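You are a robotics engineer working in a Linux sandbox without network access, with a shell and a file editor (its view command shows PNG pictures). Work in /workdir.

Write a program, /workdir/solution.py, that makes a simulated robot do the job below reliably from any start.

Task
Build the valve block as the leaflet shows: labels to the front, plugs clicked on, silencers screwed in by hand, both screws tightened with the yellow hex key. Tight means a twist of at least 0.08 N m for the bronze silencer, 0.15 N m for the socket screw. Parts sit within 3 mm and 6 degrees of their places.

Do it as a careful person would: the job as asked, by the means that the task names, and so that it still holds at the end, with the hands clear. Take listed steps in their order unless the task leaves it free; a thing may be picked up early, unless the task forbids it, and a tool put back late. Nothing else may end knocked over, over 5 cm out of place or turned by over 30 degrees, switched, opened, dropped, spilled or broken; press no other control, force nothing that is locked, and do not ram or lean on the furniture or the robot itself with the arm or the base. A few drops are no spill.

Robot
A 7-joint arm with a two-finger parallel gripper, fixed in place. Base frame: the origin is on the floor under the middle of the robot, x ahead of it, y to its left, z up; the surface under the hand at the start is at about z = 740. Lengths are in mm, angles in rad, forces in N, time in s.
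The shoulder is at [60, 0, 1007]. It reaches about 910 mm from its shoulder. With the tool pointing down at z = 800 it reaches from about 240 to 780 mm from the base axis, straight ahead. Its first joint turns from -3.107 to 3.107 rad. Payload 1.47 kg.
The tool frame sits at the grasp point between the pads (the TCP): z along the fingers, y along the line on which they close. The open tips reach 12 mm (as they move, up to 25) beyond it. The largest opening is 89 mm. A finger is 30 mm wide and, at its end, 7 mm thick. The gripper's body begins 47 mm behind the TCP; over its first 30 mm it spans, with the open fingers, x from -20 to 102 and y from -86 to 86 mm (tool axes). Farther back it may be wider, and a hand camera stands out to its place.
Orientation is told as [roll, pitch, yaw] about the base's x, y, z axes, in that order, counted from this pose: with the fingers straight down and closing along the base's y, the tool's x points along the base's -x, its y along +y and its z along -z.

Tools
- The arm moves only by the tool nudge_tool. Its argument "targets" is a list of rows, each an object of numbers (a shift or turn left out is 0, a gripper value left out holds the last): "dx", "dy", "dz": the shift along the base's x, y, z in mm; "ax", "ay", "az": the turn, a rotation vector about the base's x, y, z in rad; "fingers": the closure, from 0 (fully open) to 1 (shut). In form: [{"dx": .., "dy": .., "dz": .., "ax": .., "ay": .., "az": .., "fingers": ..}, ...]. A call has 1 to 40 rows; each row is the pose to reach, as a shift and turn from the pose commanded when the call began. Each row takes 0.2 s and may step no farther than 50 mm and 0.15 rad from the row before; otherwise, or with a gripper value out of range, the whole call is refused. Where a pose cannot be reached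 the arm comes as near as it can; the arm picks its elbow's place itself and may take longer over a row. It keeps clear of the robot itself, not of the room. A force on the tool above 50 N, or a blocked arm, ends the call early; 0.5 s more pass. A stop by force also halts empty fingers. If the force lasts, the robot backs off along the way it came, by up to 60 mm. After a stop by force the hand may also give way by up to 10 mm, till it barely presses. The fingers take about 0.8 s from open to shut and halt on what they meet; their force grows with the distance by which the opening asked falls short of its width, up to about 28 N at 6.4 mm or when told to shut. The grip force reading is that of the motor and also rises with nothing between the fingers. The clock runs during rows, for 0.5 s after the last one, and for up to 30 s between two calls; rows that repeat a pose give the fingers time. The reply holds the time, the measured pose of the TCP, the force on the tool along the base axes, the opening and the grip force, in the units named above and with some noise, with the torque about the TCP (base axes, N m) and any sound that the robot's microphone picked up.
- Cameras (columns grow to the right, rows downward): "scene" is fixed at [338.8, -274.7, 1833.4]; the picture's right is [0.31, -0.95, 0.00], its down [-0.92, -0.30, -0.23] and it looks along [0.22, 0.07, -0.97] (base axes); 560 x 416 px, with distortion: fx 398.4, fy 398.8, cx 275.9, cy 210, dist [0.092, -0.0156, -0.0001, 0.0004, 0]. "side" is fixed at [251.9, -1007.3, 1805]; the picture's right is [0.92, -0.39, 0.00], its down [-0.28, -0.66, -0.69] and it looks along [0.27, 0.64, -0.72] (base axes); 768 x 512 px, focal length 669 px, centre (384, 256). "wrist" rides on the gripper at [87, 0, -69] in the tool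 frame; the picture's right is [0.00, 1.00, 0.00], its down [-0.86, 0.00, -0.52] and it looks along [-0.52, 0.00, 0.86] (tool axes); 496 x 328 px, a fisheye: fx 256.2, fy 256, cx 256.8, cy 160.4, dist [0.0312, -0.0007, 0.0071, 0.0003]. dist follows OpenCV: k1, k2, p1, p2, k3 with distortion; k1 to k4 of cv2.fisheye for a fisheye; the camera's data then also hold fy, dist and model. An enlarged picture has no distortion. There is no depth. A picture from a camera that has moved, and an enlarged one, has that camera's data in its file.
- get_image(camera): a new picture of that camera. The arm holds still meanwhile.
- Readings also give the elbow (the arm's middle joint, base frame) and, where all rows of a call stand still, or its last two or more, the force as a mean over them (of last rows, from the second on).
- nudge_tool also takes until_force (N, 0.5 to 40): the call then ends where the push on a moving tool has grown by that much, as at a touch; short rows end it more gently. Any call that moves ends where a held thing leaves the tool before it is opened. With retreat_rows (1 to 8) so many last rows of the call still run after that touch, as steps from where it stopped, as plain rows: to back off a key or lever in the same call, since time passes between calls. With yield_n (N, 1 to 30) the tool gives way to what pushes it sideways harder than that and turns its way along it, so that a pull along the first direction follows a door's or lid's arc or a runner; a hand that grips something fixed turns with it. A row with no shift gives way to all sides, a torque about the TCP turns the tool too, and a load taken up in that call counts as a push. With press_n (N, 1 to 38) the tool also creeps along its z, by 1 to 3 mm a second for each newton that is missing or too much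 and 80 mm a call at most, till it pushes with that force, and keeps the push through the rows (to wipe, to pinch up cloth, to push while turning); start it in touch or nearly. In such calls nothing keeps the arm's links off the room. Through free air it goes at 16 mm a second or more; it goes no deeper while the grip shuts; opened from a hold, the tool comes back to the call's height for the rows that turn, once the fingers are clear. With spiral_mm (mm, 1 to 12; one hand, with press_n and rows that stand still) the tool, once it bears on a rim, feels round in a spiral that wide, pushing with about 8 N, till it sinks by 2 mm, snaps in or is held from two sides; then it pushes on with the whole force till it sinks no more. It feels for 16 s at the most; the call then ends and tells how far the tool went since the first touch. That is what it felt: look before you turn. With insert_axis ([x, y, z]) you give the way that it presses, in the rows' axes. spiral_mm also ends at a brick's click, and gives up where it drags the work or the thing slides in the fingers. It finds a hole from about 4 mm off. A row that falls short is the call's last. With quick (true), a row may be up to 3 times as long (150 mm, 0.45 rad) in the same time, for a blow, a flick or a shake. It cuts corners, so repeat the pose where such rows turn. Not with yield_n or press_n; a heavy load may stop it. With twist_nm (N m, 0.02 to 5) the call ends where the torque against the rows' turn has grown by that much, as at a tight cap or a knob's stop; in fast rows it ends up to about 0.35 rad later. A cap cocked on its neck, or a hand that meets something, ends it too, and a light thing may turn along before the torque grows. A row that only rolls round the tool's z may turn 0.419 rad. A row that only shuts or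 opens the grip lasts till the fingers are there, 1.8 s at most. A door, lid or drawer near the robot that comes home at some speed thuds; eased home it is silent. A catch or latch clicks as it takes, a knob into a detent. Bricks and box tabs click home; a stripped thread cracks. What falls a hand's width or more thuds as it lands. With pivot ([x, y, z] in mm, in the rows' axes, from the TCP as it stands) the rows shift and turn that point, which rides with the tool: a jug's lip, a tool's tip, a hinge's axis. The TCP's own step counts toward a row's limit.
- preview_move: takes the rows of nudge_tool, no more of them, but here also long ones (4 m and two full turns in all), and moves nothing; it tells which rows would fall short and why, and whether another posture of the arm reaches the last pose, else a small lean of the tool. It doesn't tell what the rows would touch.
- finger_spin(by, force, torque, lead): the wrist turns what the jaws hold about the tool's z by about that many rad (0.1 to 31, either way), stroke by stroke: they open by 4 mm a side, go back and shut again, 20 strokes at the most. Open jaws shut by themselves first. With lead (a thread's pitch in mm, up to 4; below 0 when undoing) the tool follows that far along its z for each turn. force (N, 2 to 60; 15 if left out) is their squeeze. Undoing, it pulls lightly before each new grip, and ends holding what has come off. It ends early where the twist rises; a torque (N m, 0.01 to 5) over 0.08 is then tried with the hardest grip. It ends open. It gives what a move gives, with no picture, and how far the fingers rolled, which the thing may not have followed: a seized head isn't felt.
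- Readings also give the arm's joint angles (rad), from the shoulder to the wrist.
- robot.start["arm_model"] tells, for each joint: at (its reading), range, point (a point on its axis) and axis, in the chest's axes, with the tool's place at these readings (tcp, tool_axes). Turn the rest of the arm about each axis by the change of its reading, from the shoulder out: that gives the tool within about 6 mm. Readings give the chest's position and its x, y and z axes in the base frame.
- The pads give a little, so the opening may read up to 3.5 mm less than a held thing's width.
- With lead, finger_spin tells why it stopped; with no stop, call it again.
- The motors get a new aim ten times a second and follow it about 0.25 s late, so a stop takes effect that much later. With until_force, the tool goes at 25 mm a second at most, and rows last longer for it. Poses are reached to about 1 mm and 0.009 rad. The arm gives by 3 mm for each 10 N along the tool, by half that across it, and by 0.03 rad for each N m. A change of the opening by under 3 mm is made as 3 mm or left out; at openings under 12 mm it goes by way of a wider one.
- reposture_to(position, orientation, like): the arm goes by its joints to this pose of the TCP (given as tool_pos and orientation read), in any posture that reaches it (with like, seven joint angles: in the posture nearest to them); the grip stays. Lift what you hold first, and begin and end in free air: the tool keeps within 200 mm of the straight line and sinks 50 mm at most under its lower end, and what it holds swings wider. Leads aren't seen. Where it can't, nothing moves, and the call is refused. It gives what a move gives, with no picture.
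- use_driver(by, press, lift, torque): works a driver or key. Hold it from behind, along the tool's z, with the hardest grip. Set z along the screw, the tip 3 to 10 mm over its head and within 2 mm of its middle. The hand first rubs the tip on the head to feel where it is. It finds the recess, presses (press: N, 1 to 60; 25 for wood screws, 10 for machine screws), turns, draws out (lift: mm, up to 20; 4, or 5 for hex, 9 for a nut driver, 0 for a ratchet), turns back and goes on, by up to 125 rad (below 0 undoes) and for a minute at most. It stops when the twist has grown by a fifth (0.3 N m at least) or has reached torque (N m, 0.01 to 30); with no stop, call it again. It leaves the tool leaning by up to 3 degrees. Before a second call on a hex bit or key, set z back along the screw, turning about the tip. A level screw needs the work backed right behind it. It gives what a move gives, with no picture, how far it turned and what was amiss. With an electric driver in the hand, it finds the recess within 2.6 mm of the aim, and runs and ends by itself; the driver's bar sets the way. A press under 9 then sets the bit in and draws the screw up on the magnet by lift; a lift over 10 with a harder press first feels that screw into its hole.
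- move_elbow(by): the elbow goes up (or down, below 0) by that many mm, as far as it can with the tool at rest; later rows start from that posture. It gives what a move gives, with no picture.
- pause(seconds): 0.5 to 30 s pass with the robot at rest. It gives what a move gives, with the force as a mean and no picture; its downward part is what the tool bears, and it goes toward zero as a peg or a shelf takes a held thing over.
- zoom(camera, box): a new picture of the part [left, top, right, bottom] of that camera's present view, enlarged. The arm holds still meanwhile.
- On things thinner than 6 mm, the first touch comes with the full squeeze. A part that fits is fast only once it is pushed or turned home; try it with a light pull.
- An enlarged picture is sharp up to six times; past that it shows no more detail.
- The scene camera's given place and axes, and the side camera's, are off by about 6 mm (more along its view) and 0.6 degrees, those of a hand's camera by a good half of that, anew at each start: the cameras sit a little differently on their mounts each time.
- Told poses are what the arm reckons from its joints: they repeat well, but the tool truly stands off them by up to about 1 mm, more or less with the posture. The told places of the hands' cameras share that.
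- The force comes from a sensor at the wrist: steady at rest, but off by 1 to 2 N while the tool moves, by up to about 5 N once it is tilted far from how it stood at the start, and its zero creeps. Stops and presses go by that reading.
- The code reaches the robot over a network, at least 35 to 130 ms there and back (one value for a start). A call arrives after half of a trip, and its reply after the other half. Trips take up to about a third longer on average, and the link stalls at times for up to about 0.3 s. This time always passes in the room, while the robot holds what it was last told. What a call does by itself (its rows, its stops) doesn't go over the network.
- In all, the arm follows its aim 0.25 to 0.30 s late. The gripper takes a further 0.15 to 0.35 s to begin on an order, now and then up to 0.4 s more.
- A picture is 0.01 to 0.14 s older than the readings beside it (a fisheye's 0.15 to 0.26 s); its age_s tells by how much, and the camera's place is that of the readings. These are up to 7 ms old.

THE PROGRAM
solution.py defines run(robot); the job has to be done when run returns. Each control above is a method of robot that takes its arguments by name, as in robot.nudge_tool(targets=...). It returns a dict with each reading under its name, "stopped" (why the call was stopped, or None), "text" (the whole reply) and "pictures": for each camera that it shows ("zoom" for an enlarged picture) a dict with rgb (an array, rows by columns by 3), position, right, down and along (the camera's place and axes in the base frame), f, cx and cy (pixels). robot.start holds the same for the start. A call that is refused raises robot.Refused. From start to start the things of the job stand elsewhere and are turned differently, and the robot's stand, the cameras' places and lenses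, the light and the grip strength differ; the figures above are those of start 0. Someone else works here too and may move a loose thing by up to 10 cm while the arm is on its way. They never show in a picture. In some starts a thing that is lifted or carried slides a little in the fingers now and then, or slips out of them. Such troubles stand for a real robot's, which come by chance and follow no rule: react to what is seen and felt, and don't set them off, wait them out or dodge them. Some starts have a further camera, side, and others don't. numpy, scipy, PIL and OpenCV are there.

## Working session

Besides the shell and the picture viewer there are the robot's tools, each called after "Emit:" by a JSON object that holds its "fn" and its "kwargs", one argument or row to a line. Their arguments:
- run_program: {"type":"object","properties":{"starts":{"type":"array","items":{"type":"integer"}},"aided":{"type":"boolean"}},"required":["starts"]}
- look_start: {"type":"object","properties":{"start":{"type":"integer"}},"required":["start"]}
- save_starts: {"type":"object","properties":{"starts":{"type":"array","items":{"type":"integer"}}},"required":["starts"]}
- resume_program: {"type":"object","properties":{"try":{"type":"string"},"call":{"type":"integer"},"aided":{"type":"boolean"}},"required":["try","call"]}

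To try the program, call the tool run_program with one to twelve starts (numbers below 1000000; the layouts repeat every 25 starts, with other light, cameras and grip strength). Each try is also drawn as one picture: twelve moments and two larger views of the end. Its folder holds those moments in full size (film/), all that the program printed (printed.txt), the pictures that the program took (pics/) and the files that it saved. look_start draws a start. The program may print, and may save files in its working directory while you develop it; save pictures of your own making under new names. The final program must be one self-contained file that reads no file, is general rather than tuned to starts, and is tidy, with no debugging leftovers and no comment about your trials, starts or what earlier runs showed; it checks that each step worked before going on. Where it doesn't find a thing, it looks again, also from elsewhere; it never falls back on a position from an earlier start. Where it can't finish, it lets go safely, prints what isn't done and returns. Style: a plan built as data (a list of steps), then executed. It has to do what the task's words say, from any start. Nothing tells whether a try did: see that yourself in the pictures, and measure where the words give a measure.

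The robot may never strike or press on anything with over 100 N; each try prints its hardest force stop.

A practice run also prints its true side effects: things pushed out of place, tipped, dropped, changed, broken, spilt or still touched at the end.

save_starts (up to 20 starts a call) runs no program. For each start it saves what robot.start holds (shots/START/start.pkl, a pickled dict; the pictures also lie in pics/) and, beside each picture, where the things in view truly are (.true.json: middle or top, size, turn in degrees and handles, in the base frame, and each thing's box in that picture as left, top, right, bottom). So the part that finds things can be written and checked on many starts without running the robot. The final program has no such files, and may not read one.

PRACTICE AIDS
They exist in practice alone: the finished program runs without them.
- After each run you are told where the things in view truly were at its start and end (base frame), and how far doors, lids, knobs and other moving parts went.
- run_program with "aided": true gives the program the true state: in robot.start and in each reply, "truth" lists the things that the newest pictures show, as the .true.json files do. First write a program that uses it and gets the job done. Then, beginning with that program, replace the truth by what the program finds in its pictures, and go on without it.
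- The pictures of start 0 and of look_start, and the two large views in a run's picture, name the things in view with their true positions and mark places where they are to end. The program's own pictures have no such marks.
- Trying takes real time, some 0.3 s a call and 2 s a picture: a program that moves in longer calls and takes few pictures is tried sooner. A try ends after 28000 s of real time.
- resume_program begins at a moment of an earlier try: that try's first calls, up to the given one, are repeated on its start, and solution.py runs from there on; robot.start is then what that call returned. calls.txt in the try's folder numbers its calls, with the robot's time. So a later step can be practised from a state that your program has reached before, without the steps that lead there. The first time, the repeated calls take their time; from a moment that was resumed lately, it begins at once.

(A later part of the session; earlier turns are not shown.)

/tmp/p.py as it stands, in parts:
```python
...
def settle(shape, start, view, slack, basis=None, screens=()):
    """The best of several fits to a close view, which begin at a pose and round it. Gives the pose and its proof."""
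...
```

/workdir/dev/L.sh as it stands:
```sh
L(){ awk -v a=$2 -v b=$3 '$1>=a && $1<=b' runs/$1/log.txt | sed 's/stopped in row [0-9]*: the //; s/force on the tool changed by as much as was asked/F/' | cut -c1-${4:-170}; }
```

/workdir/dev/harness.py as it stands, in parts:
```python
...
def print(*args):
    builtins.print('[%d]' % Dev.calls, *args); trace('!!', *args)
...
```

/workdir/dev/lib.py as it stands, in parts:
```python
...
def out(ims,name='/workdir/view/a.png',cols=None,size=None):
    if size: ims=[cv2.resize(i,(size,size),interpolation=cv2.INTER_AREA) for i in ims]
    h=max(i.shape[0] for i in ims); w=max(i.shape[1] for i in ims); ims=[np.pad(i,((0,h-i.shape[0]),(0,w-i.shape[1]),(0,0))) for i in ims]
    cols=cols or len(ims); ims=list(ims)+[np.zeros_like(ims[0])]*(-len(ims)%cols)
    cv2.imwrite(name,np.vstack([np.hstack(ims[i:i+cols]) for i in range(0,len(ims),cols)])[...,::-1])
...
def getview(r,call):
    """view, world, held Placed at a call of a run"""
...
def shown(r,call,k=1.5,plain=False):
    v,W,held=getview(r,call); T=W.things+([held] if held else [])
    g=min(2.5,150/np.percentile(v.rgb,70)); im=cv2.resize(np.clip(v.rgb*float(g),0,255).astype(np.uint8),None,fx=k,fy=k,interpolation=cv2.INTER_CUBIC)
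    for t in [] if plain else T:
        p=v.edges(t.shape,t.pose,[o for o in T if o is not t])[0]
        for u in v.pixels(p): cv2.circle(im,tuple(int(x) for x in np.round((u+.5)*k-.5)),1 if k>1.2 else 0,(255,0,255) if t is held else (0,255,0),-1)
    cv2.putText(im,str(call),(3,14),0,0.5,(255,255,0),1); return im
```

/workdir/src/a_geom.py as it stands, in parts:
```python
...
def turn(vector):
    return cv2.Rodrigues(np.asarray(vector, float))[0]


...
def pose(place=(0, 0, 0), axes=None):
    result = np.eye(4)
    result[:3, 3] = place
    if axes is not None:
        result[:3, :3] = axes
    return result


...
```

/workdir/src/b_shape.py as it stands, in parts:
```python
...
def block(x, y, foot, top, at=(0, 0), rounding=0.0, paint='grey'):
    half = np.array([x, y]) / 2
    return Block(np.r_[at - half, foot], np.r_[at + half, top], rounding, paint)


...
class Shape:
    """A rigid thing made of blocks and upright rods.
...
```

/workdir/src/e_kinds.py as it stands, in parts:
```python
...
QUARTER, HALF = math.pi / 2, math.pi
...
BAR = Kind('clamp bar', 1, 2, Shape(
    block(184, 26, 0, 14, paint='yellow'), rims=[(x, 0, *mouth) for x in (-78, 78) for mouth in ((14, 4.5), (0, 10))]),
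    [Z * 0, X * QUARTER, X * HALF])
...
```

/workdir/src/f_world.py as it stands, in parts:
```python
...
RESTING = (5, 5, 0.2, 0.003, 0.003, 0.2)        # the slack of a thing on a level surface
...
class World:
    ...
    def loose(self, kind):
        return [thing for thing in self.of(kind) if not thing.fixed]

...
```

```bash
cd /workdir; . dev/L.sh; L 034_start124 672 742 170 | grep -v " base \| over " | head -30; echo; L 034_start138 965 1064 170 | grep -v " base \| over " | head -50; echo; L 034_start123 668 730 170 | grep -v " base \| over " | head -30
```

```text
 674 1297.3 !! lay the clamp bar on its posts: DROPPED on purpose at [541.  62. 876.] share 0.6
 677 1301.3 noticed clamp bar <[547.3  36.8 753. ] yaw -1.20 zz 0.00> P(a3384 s1.00 p0.85 e0.91 m892)
 680 1310.5 examined clamp bar <[547.3  37.5 753.1] yaw -1.20 zz 0.00> P(a4740 s1.00 p0.96 e0.89 m1022) [(3, 0), (13, 30), (16, 30)]
 683 1321.6 examined clamp bar <[547.5  37.3 753.2] yaw -1.20 zz -0.00> P(a4514 s1.00 p0.99 e1.00 m1122) [(173, 30)]
 683 1321.6 drag clamp bar <[547.4  37.3 753.3] yaw -1.20 zz -0.00> <[540.9  34.7 790.6] yaw 2.88 zz -1.00> [-35.   0.   0.]
 691 1344.8 examined clamp bar <[548.6  34.2 753.1] yaw -1.20 zz -0.00> P(a2835 s0.98 p0.89 e0.87 m740) [(37, 30), (37, 30), (53, 7), (56, 7), (83, 31), (83, 31)]
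 691 1344.8 drag clamp bar <[547.4  37.6 753.2] yaw -1.20 zz -0.00> <[540.8  35.1 790.6] yaw -0.79 zz -1.00> [-35.   0.   0.]
 699 1366.9 examined clamp bar <[547.4  37.2 753.1] yaw -1.20 zz 0.00> P(a3002 s1.00 p0.88 e0.96 m894) [(34, 30), (34, 30), (338, 10), (341, 32), (499, 24), (513, 38)]
 699 1366.9 drag clamp bar <[547.4  37.2 753.2] yaw -1.20 zz 0.00> <[540.8  34.7 790.6] yaw 1.57 zz -1.00> [-35.   0.   0.]
 707 1389.8 examined clamp bar <[547.8  37.5 753.3] yaw -1.20 zz -0.00> P(a4510 s1.00 p1.00 e1.00 m1125) [(179, 30), (280, 9), (362, 32)]
 707 1389.8 drag clamp bar <[547.8  37.5 753.3] yaw -1.20 zz -0.00> <[541.2  35.  790.6] yaw -1.57 zz -1.00> [-35.   0.   0.]
 715 1411.0 examined clamp bar <[534.4  32.3 753.1] yaw 1.94 zz -0.00> P(a4427 s1.00 p0.96 e0.93 m990) [(1, 30)]
 718 1421.7 examined clamp bar <[547.5  37.1 753.1] yaw -1.20 zz -0.00> P(a4505 s1.00 p0.99 e1.00 m1121) [(177, 30)]
 718 1421.7 drag clamp bar <[547.5  37.1 753.2] yaw -1.20 zz -0.00> <[540.9  34.6 790.5] yaw 2.88 zz -1.00> [-35.   0.   0.]
 726 1444.6 examined clamp bar <[547.5  37.4 753.1] yaw -1.20 zz -0.00> P(a2878 s1.00 p0.88 e0.93 m878) [(2, 0), (59, 30), (63, 30), (63, 30), (165, 30)]
 726 1444.6 drag clamp bar <[547.6  37.5 753.2] yaw -1.20 zz -0.00> <[541.1  34.9 790.5] yaw -0.79 zz -1.00> [-35.   0.   0.]
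 734 1466.3 examined clamp bar <[547.5  37.5 753.1] yaw -1.20 zz 0.00> P(a3010 s1.00 p0.88 e0.97 m900) [(284, 9), (300, 9), (336, 31), (367, 11), (368, 32), (372, 32), (4
 734 1466.3 drag clamp bar <[547.5  37.5 753.2] yaw -1.20 zz 0.00> <[540.9  35.  790.6] yaw 1.57 zz -1.00> [-35.   0.   0.]
 739 1483.4 !! lay the clamp bar on its posts: no sure way to pick the clamp bar was found
 742 1492.0 examined clamp bar <[534.4  32.5 753.1] yaw 1.94 zz 0.00> P(a4417 s1.00 p0.96 e0.92 m983) [(11, 30)]

 967 2238.1 !! lay the clamp bar on its posts: DROPPED on purpose at [586.  88. 877.] share 0.8
 981 2261.3 noticed clamp bar <[375.4  77.6 740. ] yaw -1.57 zz 1.00> P(a5182 s1.00 p1.00 e0.87 m1056)
 984 2265.6 examined clamp bar <[375.5  73.9 740.2] yaw 1.57 zz 1.00> P(a4334 s1.00 p0.94 e0.77 m666) [(131, 30), (131, 30)]
 984 2265.6 pick clamp bar <[375.5  77.5 740.4] yaw -1.57 zz 1.00> 26 <[44.   0.  27.9] yaw -0.00 zz -1.00> None
 987 2270.3 before closing P(a4472 s1.00 p0.98 e0.88 m833) 0.553
 992 2282.9 held 0 [-0.01 -0.17 -0.21][ 0.001 -0.004  0.001] P(a4470 s1.00 p0.95 e0.91 m834) P(a4470 s1.00 p0.95 e0.91 m834)
 995 2288.9 rim -0.526 F
 997 2290.0 held 0 [-0.36  0.09 -0.08][ 0.002  0.002 -0.   ] P(a4478 s1.00 p0.95 e0.86 m788) P(a4478 s1.00 p0.95 e0.86 m788)
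 999 2293.6 tap [0. 0. 0.] [ 0.69 -0.32  4.94] [ 0.6  0.8 -0.5]
1001 2294.7 held 0 [ 0.1   0.02 -0.1 ][ 0.    -0.     0.001] P(a4475 s1.00 p0.96 e0.79 m722) P(a4475 s1.00 p0.96 e0.79 m722)
1003 2301.3 tap [-0.3  0.   0. ] [0.27 0.02 4.71] [-0.2 -0.4  1.3]
1005 2302.4 held 0 [ 0.04  0.06 -0.09][ 0.001 -0.     0.   ] P(a4473 s1.00 p0.95 e0.82 m746) P(a4473 s1.00 p0.95 e0.82 m746)
1008 2306.5 tap [-0.6  0.   0. ] [ 0.1  -0.27  4.62] [ 0.7  0.7 -1.9]
1010 2307.6 held 0 [ 0.09  0.06 -0.07][0.001 0.    0.   ] P(a4471 s1.00 p0.96 e0.85 m784) P(a4471 s1.00 p0.96 e0.85 m784)
1013 2312.3 tap [-0.6  0.6  0. ] [-0.2   0.25  4.66] [ 0.4  0.6 -0.5]
1015 2313.4 held 0 [ 0.04  0.06 -0.08][ 0.001 -0.001  0.   ] P(a4470 s1.00 p0.95 e0.85 m779) P(a4470 s1.00 p0.95 e0.85 m779)
1017 2317.2 tap [-1.2 -0.3  0. ] [-0.27 -0.37  4.3 ] [ 0.2  0.4 -0.2]
1019 2318.2 held 0 [ 0.08  0.07 -0.04][ 0.002 -0.001 -0.   ] P(a4468 s1.00 p0.95 e0.85 m777) P(a4468 s1.00 p0.95 e0.85 m777)
1022 2322.2 tap [0.  1.2 0. ] [0.28 0.49 4.83] [ 0.6  0.6 -1.8]
1024 2323.3 held 0 [ 0.03  0.17 -0.05][ 0.001 -0.     0.   ] P(a4467 s1.00 p0.95 e0.84 m763) P(a4467 s1.00 p0.95 e0.84 m763)
1027 2327.4 tap [-1.2  0.6  0. ] [-0.67  0.63  4.38] [ 0.5  0.8 -0.3]
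1029 2328.4 held 0 [-0.03  0.2  -0.05][0.003 0.    0.   ] P(a4466 s1.00 p0.95 e0.83 m759) P(a4466 s1.00 p0.95 e0.83 m759)
1032 2333.3 tap [-1.2 -0.9  0. ] [-0.7  -0.31  4.54] [ 0.4  0.8 -0.3]
1034 2334.3 held 0 [ 0.03  0.22 -0.03][ 0.003  0.    -0.   ] P(a4465 s1.00 p0.95 e0.81 m740) P(a4465 s1.00 p0.95 e0.81 m740)
1037 2339.1 tap [ 0.  -1.8  0. ] [ 0.3  -1.15  4.25] [0.7 0.4 0.3]
1039 2340.2 held 1 [ 0.25  0.73 -0.13][ 0.045 -0.004  0.001] P(a4465 s1.00 p0.95 e0.79 m714) P(a4441 s1.00 p0.95 e0.84 m763)
1042 2347.9 tap [1.2 1.2 0. ] [1.9  2.1  4.78] [-1.4  0.2 -0.3]
1044 2349.0 held 0 [-0.34  1.05 -0.08][ 0.003  0.001 -0.001] P(a4446 s1.00 p0.95 e0.79 m711) P(a4446 s1.00 p0.95 e0.79 m711)
1047 2356.8 tap [0.3 1.5 0. ] [0.91 1.83 4.54] [-0.4  0.4 -0.5]
1049 2357.9 held 1 [-0.02  2.29 -0.19][ 0.115 -0.005  0.003] P(a4485 s1.00 p0.95 e0.50 m400) P(a4315 s1.00 p0.94 e0.76 m634)
1052 2366.6 tap [1.8 0.  0. ] [ 1.34 -0.77  5.89] [-2.   0.6 -2.3]
1054 2367.6 held 1 [-2.27  2.12  3.95][ 0.011 -0.08   0.01 ] P(a4056 s0.93 p0.94 e0.15 m-118) P(a4236 s0.95 p0.95 e0.40 m261)
1055 2373.8 !! lay the clamp bar on its posts: the clamp bar has slid in the fingers
1057 2380.9 held 1 [-4.04  2.08  0.88][-0.012 -0.117  0.015] P(a4299 s0.90 p0.78 e0.16 m-174) P(a4552 s0.90 p0.88 e0.38 m233)
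1060 2390.0 rim 19.295 F

 670 1344.4 !! lay the clamp bar on its posts: DROPPED on purpose at [ 548. -176.  883.] share 0.7
 673 1348.5 gone valve <[ 563.8 -126.   765.8] yaw -2.99 zz 0.00> P(a1333 s1.00 p0.52 e0.15 m-296)
 673 1348.5 noticed clamp bar <[ 557.2 -176.8  740. ] yaw 1.84 zz 1.00> P(a4369 s1.00 p0.92 e0.61 m519)
 673 1348.5 noticed valve <[ 568.2 -121.3  765.8] yaw -2.87 zz 0.00> P(a1363 s1.00 p0.91 e0.79 m416)
 676 1383.7 examined clamp bar <[ 557.6 -176.1  745.1] yaw -1.30 zz 0.99> P(a4981 s1.00 p1.00 e0.94 m1081) [(0, 0), (105, 30)]
 678 1403.9 examined clamp bar <[ 558.2 -175.5  745. ] yaw 1.85 zz 0.99> P(a4422 s1.00 p0.99 e0.81 m763) [(898, 10), (932, 9), (933, 9), (938, 35), (960, 35), (961, 35), 
 680 1407.8 examined clamp bar <[ 558.  -177.1  745. ] yaw 1.85 zz 1.00> P(a4334 s1.00 p0.98 e0.91 m856) [(1042, 10), (1296, 34), (1315, 9), (1395, 9), (1410, 34)]
 682 1425.6 examined clamp bar <[ 558.6 -174.8  745. ] yaw 1.85 zz 1.00> P(a4418 s1.00 p0.99 e0.80 m751) [(1030, 10), (1393, 9), (1412, 9), (1542, 34), (1547, 34)]
 682 1425.6 drag clamp bar <[ 558.1 -173.3  745.1] yaw 1.85 zz 1.00> <[ 557.5 -173.2  788.1] yaw -0.52 zz -1.00> [-35.   0.   0.]
 690 1468.5 examined clamp bar <[ 559.4 -175.1  745. ] yaw 1.86 zz 1.00> P(a3032 s1.00 p0.89 e0.83 m512) [(1622, 13), (1700, 17), (1836, 41), (2027, 42)]
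 690 1468.5 drag clamp bar <[ 559.4 -175.1  745. ] yaw 1.86 zz 1.00> <[ 558.7 -175.   787.7] yaw -0.52 zz -1.00> [-35.   0.   0.]
 698 1512.6 examined clamp bar <[ 557.8 -176.   745. ] yaw 1.85 zz 1.00> P(a4876 s1.00 p0.99 e0.85 m993) [(1259, 9)]
 698 1512.6 drag clamp bar <[ 557.8 -175.9  745. ] yaw 1.85 zz 1.00> <[ 557.1 -175.8  786.8] yaw 2.36 zz -1.00> [-35.   0.   0.]
 705 1556.2 examined clamp bar <[ 559.1 -176.2  745. ] yaw 1.85 zz 1.00> P(a4385 s1.00 p0.95 e0.89 m853) [(1507, 9), (1690, 8), (1691, 35), (2464, 37), (2660, 54), (2676,
 705 1556.2 drag clamp bar <[ 559.1 -176.2  745. ] yaw 1.85 zz 1.00> <[ 558.4 -176.2  787.1] yaw -0.79 zz -1.00> [-35.   0.   0.]
 712 1597.4 examined clamp bar <[ 558.5 -175.   744.9] yaw 1.85 zz 1.00> P(a4070 s1.00 p0.98 e0.81 m768) [(1397, 9), (1634, 36)]
 712 1597.4 drag clamp bar <[ 558.5 -174.9  744.9] yaw 1.85 zz 1.00> <[ 557.9 -174.9  786.2] yaw -0.52 zz -1.00> [-35.   0.   0.]
 720 1640.0 examined clamp bar <[ 557.7 -176.4  744.8] yaw 1.84 zz 1.00> P(a5008 s1.00 p1.00 e0.92 m1083) []
 720 1640.0 !! lay the clamp bar on its posts: no sure way to pick the clamp bar was found
 722 1672.7 examined clamp bar <[ 557.9 -176.4  744.9] yaw 1.85 zz 1.00> P(a4423 s1.00 p0.99 e0.86 m821) [(1251, 9), (1285, 9), (1401, 34), (1788, 8)]
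 722 1672.7 pick clamp bar <[ 558.  -176.6  745. ] yaw -1.29 zz 1.00> 26 <[47.8  0.  32.6] yaw -0.00 zz -0.94> <[ 420. -160.  740.] yaw -1.57 zz 1.00>
 726 1695.2 !! lay the clamp bar on its posts: the fingers did not find the clamp bar as it was seen
 728 1712.5 examined clamp bar <[ 558.  -175.5  745. ] yaw 1.85 zz 1.00> P(a4420 s1.00 p0.99 e0.82 m774) [(1401, 9), (1401, 9), (1519, 34), (1530, 34), (1543, 9)]
 730 1722.0 examined clamp bar <[ 558.  -176.9  745. ] yaw 1.85 zz 1.00> P(a4341 s1.00 p0.98 e0.91 m851) [(979, 9), (1568, 34), (1656, 9)]
```

```bash
cd /workdir; python3 - <<'E'
exec(open('/workdir/dev/lib.py').read())
ims=[shown('034_start138',c,1,p) for c,p in ((984,True),(984,False),(997,True),(997,False))]+[shown('034_start123',c,1,p) for c,p in ((676,True),(680,False),(722,False))]+[shown('034_start124',683,1,True)]
out(ims,cols=4)
E
```

```text
(no output)
```

View /workdir/view/a.png

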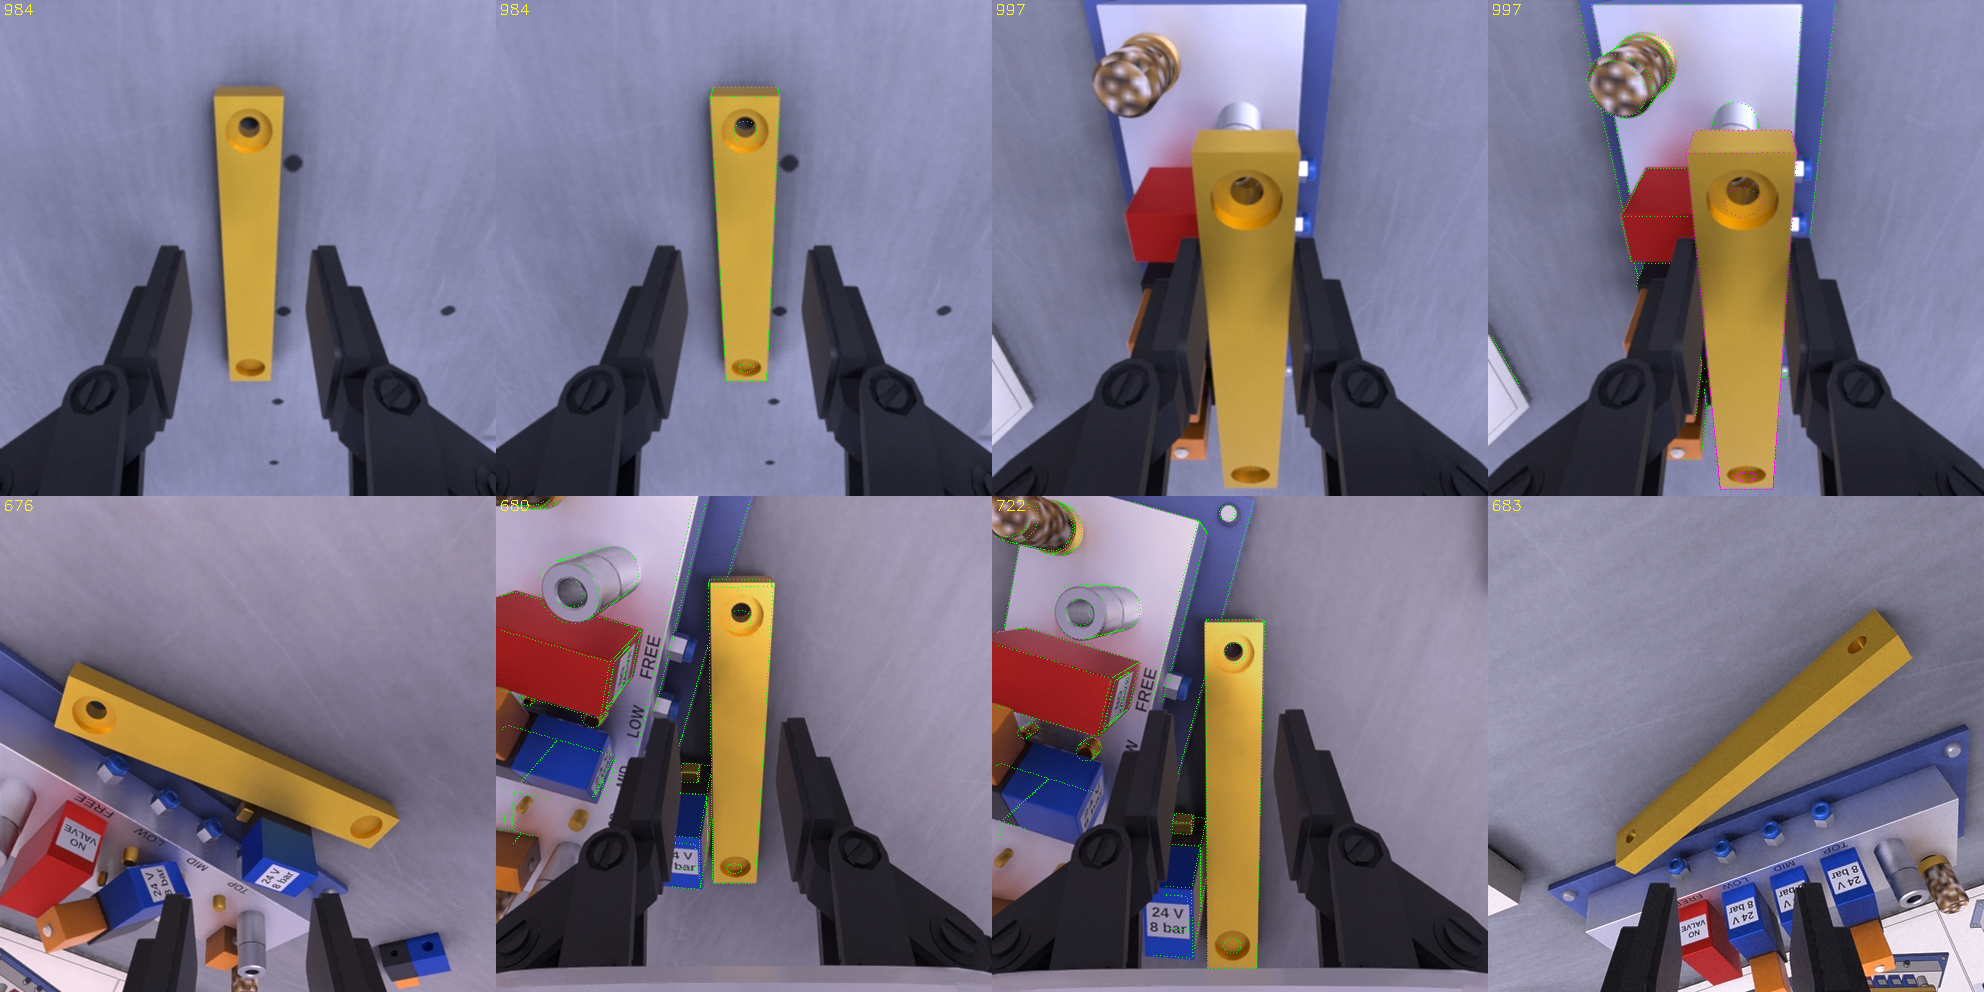

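```bash
cd /workdir; . dev/L.sh; L 034_start123 160 336 150 | grep -v " base \| over \| held \| rim \| tap \|before" | head -60; echo; L 034_start137 138 150 150;  L 034_start137 215 232 150;  L 034_start137 278 292 150; L 034_start137 360 410 150| grep -v " base \| over \| held \| rim \| tap \|before"; python3 - <<'E'
exec(open('/workdir/dev/lib.py').read())
v,W,held=getview('034_start138',984); t=W.loose(BAR)[0]
for r in (8.8,9,9.2,9.4,9.6,9.8,10):
    S=Shape(block(184, 26, 0, 14, paint='yellow'), rims=[(x, 0, *mouth) for x in (-78, 78) for mouth in ((14, 4.5), (0, r))])
    f,p=settle(S,t.pose@pose(Z*14,turn(X*HALF)),v,RESTING); print(r,round(p.edges,3),round(p.merit))
E
```

```text
 162  302.9 measured silencer [-0.77 -0.66 -0.01] [ 0.14 -0.16 -0.09][-0.    -0.     0.001] P(a559 s1.00 p0.91 e0.94 m277)
 162  302.9 ==== step 4 screw the right silencer tight by hand cpu 68
 162  302.9 ==== step 5 put a valve on station 1 cpu 68
 165  308.4 examined valve <[655.    7.1 740. ] yaw -1.44 zz 1.00> P(a1898 s1.00 p0.98 e0.95 m677) []
 165  308.4 pick valve <[655.    7.1 740. ] yaw -1.44 zz 1.00> 52 <[-1.2  0.  32.3] yaw -0.00 zz -1.00> None
 172  320.5 >> heard: thud
 173  321.4 !! put a valve on station 1: DROPPED on purpose at [649. -39. 863.] share 0.4
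 176  326.3 noticed valve <[587.  -21.8 750.8] yaw -2.89 zz 0.00> P(a2180 s1.00 p0.90 e0.90 m633)
 179  334.6 examined valve <[717.  137.6 740. ] yaw -1.87 zz 1.00> P(a1955 s1.00 p1.00 e0.97 m638) []
 179  334.6 pick valve <[717.  137.6 740. ] yaw -1.87 zz 1.00> 52 <[ 0.   0.  32.3] yaw -0.00 zz -1.00> None
 195  363.4 home 0.007 False
 198  365.9 measured valve [ 0.22  0.52 -0.  ] [0.09 0.41 0.01][0.003 0.007 0.005] P(a1979 s1.00 p1.00 e0.94 m674)
 198  365.9 ==== step 6 put a valve on station 2 cpu 75
 202  372.4 examined valve <[586.3 -21.7 750.9] yaw -2.44 zz 0.00> P(a1995 s1.00 p0.89 e0.85 m475) [(100, 48)]
 202  372.4 pick valve <[586.4 -21.5 751. ] yaw -2.36 zz 0.00> 52 <[17.9  0.  27. ] yaw 3.14 zz -0.50> <[512. -80. 740.] yaw -1.57 zz 1.00>
 207  381.7 !! put a valve on station 2: the fingers did not find the valve as it was seen
 210  386.6 examined valve <[787.7 106.9 740. ] yaw -2.25 zz 1.00> P(a1409 s1.00 p0.95 e0.86 m415) [(0, 0), (318, 48)]
 210  386.6 pick valve <[787.8 106.8 740. ] yaw -2.25 zz 1.00> 22 <[ 0.  -2.8 34.7] yaw -1.57 zz -0.98> <[668.5 191.5 740. ] yaw -2.36 zz 1.00>
 224  416.1 examined valve <[669.  191.8 740. ] yaw -2.35 zz 1.00> P(a1936 s1.00 p0.99 e0.96 m696) [(567, 41), (571, 42)]
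 224  416.1 pick valve <[669.  191.8 740. ] yaw -2.35 zz 1.00> 52 <[ 0.   0.  32.3] yaw -0.00 zz -1.00> None
 232  431.3 !! put a valve on station 2: DROPPED on purpose at [677. -65. 864.] share 0.7
 235  436.6 gone valve <[586.4 -21.5 751. ] yaw -2.36 zz 0.00> P(a2152 s1.00 p0.02 e0.03 m-711)
 235  436.6 noticed valve <[635.8  25.4 750.8] yaw -2.65 zz 0.00> P(a2137 s1.00 p0.92 e0.85 m592)
 235  436.6 noticed valve <[789.5 -71.3 740. ] yaw 2.55 zz 1.00> P(a2131 s1.00 p0.92 e0.85 m575)
 238  443.0 examined valve <[635.6  24.9 750.9] yaw -2.72 zz 0.00> P(a1996 s1.00 p0.91 e0.89 m516) [(63, 48)]
 238  443.0 pick valve <[635.6  25.  751. ] yaw -2.72 zz 0.00> 52 <[17.9  0.  27. ] yaw 3.14 zz -0.50> <[512.  80. 740.] yaw -1.57 zz 1.00>
 255  473.7 examined valve <[511.9  80.4 740. ] yaw -1.56 zz 1.00> P(a1936 s1.00 p1.00 e0.99 m725) [(582, 41), (582, 41), (616, 37), (617, 37)]
 255  473.7 pick valve <[511.8  80.5 740. ] yaw -1.56 zz 1.00> 52 <[ 0.   0.  32.3] yaw -0.00 zz -1.00> None
 270  502.7 home -0.091 False
 273  505.1 measured valve [-0.1   0.43 -0.  ] [0.21 0.32 0.08][-0.001  0.002  0.009] P(a1989 s1.00 p1.00 e0.93 m671)
 273  505.1 ==== step 7 put a valve on station 3 cpu 94
 277  512.4 examined valve <[787.9 -72.4 740. ] yaw 2.55 zz 1.00> P(a1292 s1.00 p1.00 e0.86 m323) [(171, 48)]
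 281  521.4 examined valve <[788.1 -71.3 740. ] yaw 2.55 zz 1.00> P(a1312 s1.00 p0.98 e0.92 m372) [(366, 48), (420, 79)]
 285  529.8 examined valve <[788.6 -72.  740. ] yaw 2.55 zz 1.00> P(a1290 s1.00 p0.98 e0.99 m453) [(583, 48)]
 285  529.8 pick valve <[788.7 -71.9 740. ] yaw 2.55 zz 1.00> 22 <[ 0.  10.3 31.2] yaw -1.57 zz -0.77> <[504.6 -91.1 740. ] yaw -2.75 zz 1.00>
 302  558.4 examined valve <[505.4 -90.1 740. ] yaw -2.74 zz 1.00> P(a1943 s1.00 p0.99 e0.98 m715) [(548, 3), (598, 42), (600, 42), (619, 37)]
 302  558.4 pick valve <[505.4 -90.1 740.1] yaw -2.74 zz 1.00> 52 <[ 0.   0.  32.3] yaw -0.00 zz -1.00> None
 309  569.9 >> heard: thud
 310  570.9 !! put a valve on station 3: DROPPED on purpose at [ 560. -127.  870.] share 0.4
 313  576.6 noticed valve <[ 563.9 -126.7  765.8] yaw -2.99 zz 0.00> P(a1442 s1.00 p0.92 e0.85 m491)
 319  593.1 examined valve <[ 563.5 -125.4  765.8] yaw -2.99 zz 0.00> P(a1768 s1.00 p0.94 e0.78 m455) [(49, 48)]
 322  604.0 !! put a valve on station 3: the valve is not where it was
 325  611.0 noticed valve <[ 564.  -126.   765.8] yaw -2.99 zz 0.00> P(a1460 s1.00 p0.91 e0.88 m525)
 331  627.4 examined valve <[ 563.3 -125.6  765.8] yaw -2.99 zz 0.00> P(a1842 s1.00 p0.94 e0.86 m551) [(83, 48), (83, 48)]
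 334  637.8 !! put a valve on station 3: the valve is not where it was

 139  263.7 >> heard: thud
 140  264.8 !! put a valve on station 1: DROPPED on purpose at [718. 106. 870.] share 0.5
 216  403.2 before closing P(a1394 s1.00 p1.00 e0.95 m436) 0.148
 219  409.2 >> held thing left the tool
 220  410.2 !! put a valve on station 2: the valve slipped out of the fingers
 223  412.8 noticed valve <[695.7 295.5 740. ] yaw -1.35 zz 1.00> P(a1841 s1.00 p0.97 e0.98 m601)
 280  516.9 !! put a valve on station 2: DROPPED on purpose at [677.  46. 867.] share 0.8
 283  521.9 noticed valve <[778.  -23.2 740. ] yaw -0.31 zz 1.00> P(a1972 s1.00 p0.95 e0.97 m638)
 363  659.4 home 0.200 False
 366  661.6 measured valve [-0.01  0.48  0.02] [0.17 0.4  0.17][ 0.003 -0.007 -0.004] P(a1985 s1.00 p0.99 e0.92 m585)
 366  661.6 ==== step 7 put a valve on station 3 cpu 134
 409  749.7 !! put a valve on station 3: no valve is to be seen
8.8 0.928 928
9 0.974 985
9.2 0.996 1011
9.4 0.971 985
9.6 0.881 880
9.8 0.812 793
10 0.763 735
```

```bash
cd /workdir; wc -l src/*.py; cat src/a_geom.py src/b_shape.py src/e_kinds.py
```

```text
    76 src/a_geom.py
   163 src/b_shape.py
    63 src/c_kin.py
   277 src/d_view.py
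    85 src/e_kinds.py
   238 src/f_world.py
    66 src/g_arm.py
   330 src/h_plan.py
   292 src/i_hand.py
   425 src/j_work.py
    41 src/k_run.py
  2056 total
"""Builds the valve block: silencers, valves, blanking block, plugs, clamp bar and screws.

Lengths are in mm, angles in rad. A pose is a 4 x 4 matrix. The job is the list PLAN at the end of the file.
"""
import functools
import itertools
import math
from collections import namedtuple

import cv2
import numpy as np
from scipy.optimize import least_squares
from scipy.spatial.transform import Rotation

# ---------------------------------------------------------------- poses

X, Y, Z = np.eye(3)


def turn(vector):
    return cv2.Rodrigues(np.asarray(vector, float))[0]


def turn_of(matrix):
    return Rotation.from_matrix(matrix[:3, :3]).as_rotvec()


def pose(place=(0, 0, 0), axes=None):
    result = np.eye(4)
    result[:3, 3] = place
    if axes is not None:
        result[:3, :3] = axes
    return result


def invert(frame):
    return pose(-frame[:3, :3].T @ frame[:3, 3], frame[:3, :3].T)


def carry(frame, points):
    return np.asarray(points, float) @ frame[:3, :3].T + frame[:3, 3]


def shifted(frame, by):
    return pose(frame[:3, 3] + by, frame[:3, :3])


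def swung(frame, about, vector):
    """The pose turned by a rotation vector about a point."""
    return pose(about, turn(vector)) @ shifted(frame, -np.asarray(about))


def twist(six):
    return pose(six[:3], turn(six[3:]))


def twist_of(frame):
    return np.r_[frame[:3, 3], turn_of(frame)]


def wrap(angle, period=2 * math.pi):
    return (angle + period / 2) % period - period / 2


def heading(vector):
    return math.atan2(vector[1], vector[0])


def level(angle):
    return np.array([math.cos(angle), math.sin(angle), 0.0])


def norm(vector):
    return float(np.linalg.norm(vector))


# ---------------------------------------------------------------- shapes

CORNERS = np.array(list(itertools.product((0, 1), repeat=3)))
PAINTS = ('mirror', 'grey', 'white', 'black', 'blue', 'navy', 'red', 'orange', 'yellow', 'brass', 'bronze')
Block = namedtuple('Block', 'low high rounding paint')
Rod = namedtuple('Rod', 'at radius foot top rounding paint')


def block(x, y, foot, top, at=(0, 0), rounding=0.0, paint='grey'):
    half = np.array([x, y]) / 2
    return Block(np.r_[at - half, foot], np.r_[at + half, top], rounding, paint)


def rod(radius, foot, top, at=(0, 0), rounding=(0.0, 0.0), paint='grey'):
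    return Rod(np.array(at, float), radius, foot, top, rounding, paint)


def spread(length, spacing):
    """Evenly spaced shares of a length, each in the middle of its stretch."""
    count = max(1, round(length / spacing))
    return (np.arange(count) + 0.5) / count


def ring(radius, spacing):
    """Level unit vectors to evenly spaced points of a circle."""
    angles = 2 * math.pi * spread(max(2 * math.pi * radius, 8 * spacing), spacing)
    return np.c_[np.cos(angles), np.sin(angles), np.zeros_like(angles)]


def corners_of(piece):
    if isinstance(piece, Block):
        return piece.low + CORNERS * (piece.high - piece.low)
    return np.vstack([np.r_[piece.at, z] + piece.radius * ring(2, 1.05) for z in (piece.foot, piece.top)])


class Shape:
    """A rigid thing made of blocks and upright rods.

    Rims (x, y, z, radius) are the mouths of holes: they show in a picture but hide nothing.
    """

    def __init__(self, *pieces, rims=()):
        self.pieces, self.rims = pieces, rims
        self.blocks = [piece for piece in pieces if isinstance(piece, Block)]
        self.rods = [piece for piece in pieces if isinstance(piece, Rod)]
        self.hull = np.vstack([corners_of(piece) for piece in pieces])
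        self.middle = (self.hull.min(0) + self.hull.max(0)) / 2
        self.radius = np.linalg.norm(self.hull - self.middle, axis=1).max()
        self.balls = np.vstack([np.c_[low + rounding + CORNERS * (high - low - 2 * rounding), [rounding] * 8]
                                for low, high, rounding, _ in self.blocks]
                               + [np.c_[corners_of(piece), np.zeros(24)] for piece in self.rods])

    def lowest(self, up):
        """The height of the shape's lowest point over its origin, with this direction upward."""
        return (self.balls @ np.r_[up, -1]).min()

    @functools.lru_cache(maxsize=256)
    def skin(self, spacing):
        """Points all over the faces, with the normals, as long as the area that each stands for, and the paints."""
        faces = []
        for low, high, _, paint in self.blocks:
            for axis, side in itertools.product(range(3), (0, 1)):
                shares = [[side] if other == axis else spread(high[other] - low[other], spacing) for other in range(3)]
                points = low + np.array(list(itertools.product(*shares))) * (high - low)
                area = np.prod(np.delete(high - low, axis)) / len(points)
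                faces.append((points, np.eye(3)[axis] * (2 * side - 1) * area, paint))
        for at, radius, foot, top, _, paint in self.rods:
            out, heights = ring(radius, spacing), foot + (top - foot) * spread(top - foot, spacing)
            area = 2 * math.pi * radius * (top - foot) / len(out) / len(heights)
            faces += [(np.r_[at, z] + radius * out, out * area, paint) for z in heights]
            disc = np.vstack([reach * ring(reach, spacing) for reach in radius * spread(radius, spacing)])
            faces += [(np.r_[at, z] + disc, Z * side * math.pi * radius ** 2 / len(disc), paint)
                      for z, side in ((foot, -1), (top, 1))]
        return (np.vstack([points for points, _, _ in faces]),
                np.vstack([np.broadcast_to(normals, points.shape) for points, normals, _ in faces]),
                np.concatenate([np.full(len(points), PAINTS.index(paint)) for points, _, paint in faces]))

    @functools.lru_cache(maxsize=256)
    def creases(self, spacing):
        """Along all edges: the middle of the rounding, the edge's way, the two faces' normals, and the rounding."""
        rows = []

        def add(points, *others):
            rows.append(np.hstack([points] + [np.broadcast_to(other, points.shape) for other in others]))

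        for low, high, rounding, _ in self.blocks:
            size = high - low - 2 * rounding
            for corner, axis in itertools.product(CORNERS, range(3)):
                if not corner[axis] and size[axis] > spacing:
                    way, first, second = np.roll(np.eye(3), -axis, 0)
                    add(low + rounding + corner * size + np.outer(spread(size[axis], spacing), way * size), way,
                        first * (2 * corner - 1), second * (2 * corner - 1), rounding)
        for at, radius, foot, top, roundings, _ in self.rods:
            out = ring(radius, spacing)
            for z, side, rounding in zip((foot, top), (-1, 1), roundings):
                add(np.r_[at, z - side * rounding] + out * (radius - rounding), np.cross(Z, out), out, side * Z, rounding)
        for x, y, z, radius in self.rims:
            out, facing = ring(radius, spacing), Z if z > self.hull[:, 2].min() else -Z
            add((x, y, z) + out * radius, np.cross(Z, out), facing, facing, 0)
        return np.split(np.vstack(rows), 5, axis=1)

    def cloud(self):
        """Points on the faces, edges and corners, for keeping clear of the shape."""
        spacing = max(3.0, self.radius / 30)
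        return np.vstack([self.hull, self.skin(spacing)[0], self.creases(spacing)[0]])

    def edges(self, eye, spacing):
        """Points on the edges and outlines that the eye can see, with the edges' ways."""
        cores, ways, first, second, rounding = self.creases(spacing)
        rays, between = eye - cores, (first + second) / math.sqrt(2)
        grazed = np.cross(ways, rays)
        grazed *= np.sign((grazed * between).sum(1, keepdims=True)) / np.linalg.norm(grazed, axis=1, keepdims=True)
        facing = np.c_[(rays * first).sum(1), (rays * second).sum(1)] > 0
        outline = facing[:, 0] != facing[:, 1]
        keep = outline | (facing[:, 0] & (rounding[:, 0] < 1.5))
        points, ways = [(cores + rounding * np.where(outline[:, None], grazed, between))[keep]], [ways[keep]]
        for at, radius, foot, top, roundings, _ in self.rods:
            off = eye[:2] - at
            heights = np.arange(foot + roundings[0] + spacing / 2, top - roundings[1], spacing)
            for side in (-1, 1) if norm(off) > radius else ():
                angle = heading(off) + side * math.acos(radius / norm(off))
                points.append(np.r_[at, 0] + radius * level(angle) + np.outer(heights, Z))
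                ways.append(np.outer(np.ones_like(heights), Z))
        points, ways = np.vstack(points), np.vstack(ways)
        keep = ~self.hides(points, eye, -0.15)
        return points[keep], ways[keep]

    def hides(self, points, eye, grown):
        """Which of the points the shape, grown by a margin, hides from the eye."""
        rays = eye - points
        rays[np.abs(rays) < 1e-9] = 1e-9
        hidden = np.zeros(len(points), bool)
        for low, high, rounding, _ in self.blocks:
            more = grown - 0.3 * rounding
            if min(high - low) > -2 * more:
                first, second = (low - more - points) / rays, (high + more - points) / rays
                enter, leave = np.minimum(first, second).max(1), np.maximum(first, second).min(1)
                hidden |= np.maximum(enter, 0) < np.minimum(leave, 1)
        square = (rays[:, :2] ** 2).sum(1)
        for at, radius, foot, top, roundings, _ in self.rods:
            more, off = grown - 0.3 * max(roundings), points[:, :2] - at
            nearest = -(off * rays[:, :2]).sum(1) / square
            half = np.sqrt(np.maximum(nearest ** 2 - ((off ** 2).sum(1) - (radius + more) ** 2) / square, 0))
            first, second = (foot - more - points[:, 2]) / rays[:, 2], (top + more - points[:, 2]) / rays[:, 2]
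            enter = np.maximum(nearest - half, np.minimum(first, second))
            leave = np.minimum(nearest + half, np.maximum(first, second))
            hidden |= np.maximum(enter, 0) < np.minimum(leave, 1)
        return hidden

    def distance(self, points):
        """How far each point is from the shape; 0 inside it."""
        nearest = np.full(len(points), np.inf)
        for low, high, _, _ in self.blocks:
            outside = np.maximum(np.maximum(low - points, points - high), 0)
            nearest = np.minimum(nearest, np.linalg.norm(outside, axis=1))
        for at, radius, foot, top, _, _ in self.rods:
            across = np.maximum(np.linalg.norm(points[:, :2] - at, axis=1) - radius, 0)
            along = np.maximum(np.maximum(foot - points[:, 2], points[:, 2] - top), 0)
            nearest = np.minimum(nearest, np.hypot(across, along))
        return nearest


# ---------------------------------------------------------------- the things of the job

QUARTER, HALF = math.pi / 2, math.pi


class Kind:
    """A kind of thing. Its origin is the middle of the face that it is mounted by, and its z points up from there.

    `folds` is how often it looks the same in a turn about z (0 for a round thing), and `rests` are the turns that
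    take it from upright to each way in which it can lie on a level surface. Its `stations` are the rests in which the
    hand sets it down for a new grip.
    """

    def __init__(self, name, count, folds, shape, rests=(Z * 0,), feet=0.0):
        self.name, self.count, self.folds, self.shape, self.feet = name, count, folds, shape, feet
        self.rests = [turn(rest) for rest in rests]
        self.stations = [rest for rest in self.rests if rest[2, 2] > -0.5]
        self.paint, self.heart = shape.pieces[0].paint, corners_of(shape.pieces[0]).mean(0)

    def standing(self, axes, spot, floor):
        """The pose with these axes that rests on a floor with its heart over a spot."""
        place = spot - axes @ self.heart
        return pose((*place[:2], floor + self.feet - self.shape.lowest(axes[2])), axes)

    def headings(self, axes, count=12):
        """These axes turned about the vertical in steps, leaving out those that look the same."""
        steps = count if abs(axes[2, 2]) < 0.999 else count // self.folds if self.folds else 1
        return [turn(Z * 2 * math.pi * step / count) @ axes for step in range(steps)]

    def like(self, frame, model):
        """Of the poses that look the same as this one, the nearest to a model."""
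        angle = heading((invert(frame) @ model)[:, 0])
        return frame @ pose(axes=turn(Z * (angle - wrap(angle, 2 * math.pi / self.folds) if self.folds else angle)))

    def gap(self, frame, other):
        """The farthest that any point lies from its like at the other pose."""
        return np.linalg.norm(carry(self.like(frame, other), self.shape.hull) - carry(other, self.shape.hull), axis=1).max()

    def apart(self, frame, other):
        """Whether two poses differ by more than a fit would mend."""
        return self.gap(frame, other) > 7 or norm(turn_of(invert(self.like(frame, other)) @ other)) > 0.6


def label(foot, top):
    return block(18, 0.1, foot, top, (0, -25.9))


STATIONS = (-48, -16, 16, 48)
PORTS, POSTS = ((-102, 18), (102, 18)), ((-78, -12), (78, -12))
BAR_TOP = 48
SLOTS = (-63.75, -21.25, 21.25, 63.75)
PIN_HOLES = ((0, -14, 0, 4.6), (0, 14, 0, 3.1))
ON_SIDES = (Z * 0, Y * QUARTER, Y * -QUARTER, X * QUARTER, X * -QUARTER)

LEAFLET = Kind('leaflet', 1, 1, Shape(block(420, 1, 0, 303, paint='white')), [X * -0.523])
MANIFOLD = Kind('manifold', 1, 1, Shape(
    block(280, 104, -30.1, -30, paint='navy'), block(240, 69.5, -30, -0.05, paint='mirror'), block(240, 69.5, -0.05, 0),
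    *(rod(radius, 0, 7, (x, y), paint='brass') for x in STATIONS for y, radius in ((-14, 4), (14, 2.5))),
    *(rod(8.8, 0, 37.6, post) for post in POSTS),
    rims=[(*port, 0, 5.75) for port in PORTS] + [(*post, 37.6, 4.25) for post in POSTS]
    + [(x, y, -26, 3.4) for x in (-130, 130) for y in (-42, 42)]), feet=5.9)
TRAY = Kind('parts holder', 1, 2, Shape(block(170, 50, -25, 0, paint='white')), feet=1)
STAND = Kind('key holder', 1, 4, Shape(block(63.8, 63.8, -48, 0, paint='white'), rims=[(0, 0, 0, 4.6)]), feet=4)
BAR = Kind('clamp bar', 1, 2, Shape(
    block(184, 26, 0, 14, paint='yellow'), rims=[(x, 0, *mouth) for x in (-78, 78) for mouth in ((14, 4.5), (0, 10))]),
    [Z * 0, X * QUARTER, X * HALF])
KEY = Kind('hex key', 1, 2, Shape(block(76, 15.9, 88.4, 106, rounding=3.9, paint='yellow'), rod(3.3, 1.6, 88.4, paint='black')),
           [X * (QUARTER - 0.05), Y * (QUARTER - 0.362)])
VALVE = Kind('valve', 3, 1, Shape(
    block(21.66, 27.6, 0, 34, (0, -12), 0.5, 'blue'), block(21.66, 24, 0, 34, (0, 13.8), 0.5, 'black'),
    block(9.6, 7.6, 34, 40.5, (0, 14), paint='brass'), label(14, 30), rims=PIN_HOLES), [*ON_SIDES, X * (HALF - 0.17)])
BLANK = Kind('blanking block', 1, 1, Shape(block(21.66, 51.6, 0, 34, rounding=0.5, paint='red'), label(14, 30), rims=PIN_HOLES),
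             [*ON_SIDES, X * HALF])
PLUG = Kind('plug', 3, 2, Shape(
    block(17.8, 19.9, 0, 24, rounding=1.6, paint='orange'), rod(3, 24, 26, rounding=(0, 0.8)),
    block(10.6, 8.6, -0.05, 0.05, paint='orange')), [Z * 0, Y * QUARTER, X * QUARTER, Y * (HALF - 0.3), X * (HALF - 0.27)])
SILENCER = Kind('silencer', 2, 0, Shape(
    rod(8.95, 6, 30, paint='bronze'), rod(7.5, 10, 32.1, paint='bronze'), rod(9.95, 0, 6, paint='brass'),
    rod(5, -7, 0, paint='brass')),
    [Z * 0, X * (QUARTER + 0.04), X * HALF])
SCREW = Kind('screw', 2, 0, Shape(rod(6.45, 0, 8, rounding=(0.5, 0.5), paint='black'), rod(3.9, -17, 0, paint='black')),
             [Z * 0, X * (QUARTER - 0.15), X * HALF])
KINDS = (LEAFLET, MANIFOLD, TRAY, STAND, BAR, KEY, VALVE, BLANK, PLUG, SILENCER, SCREW)
```

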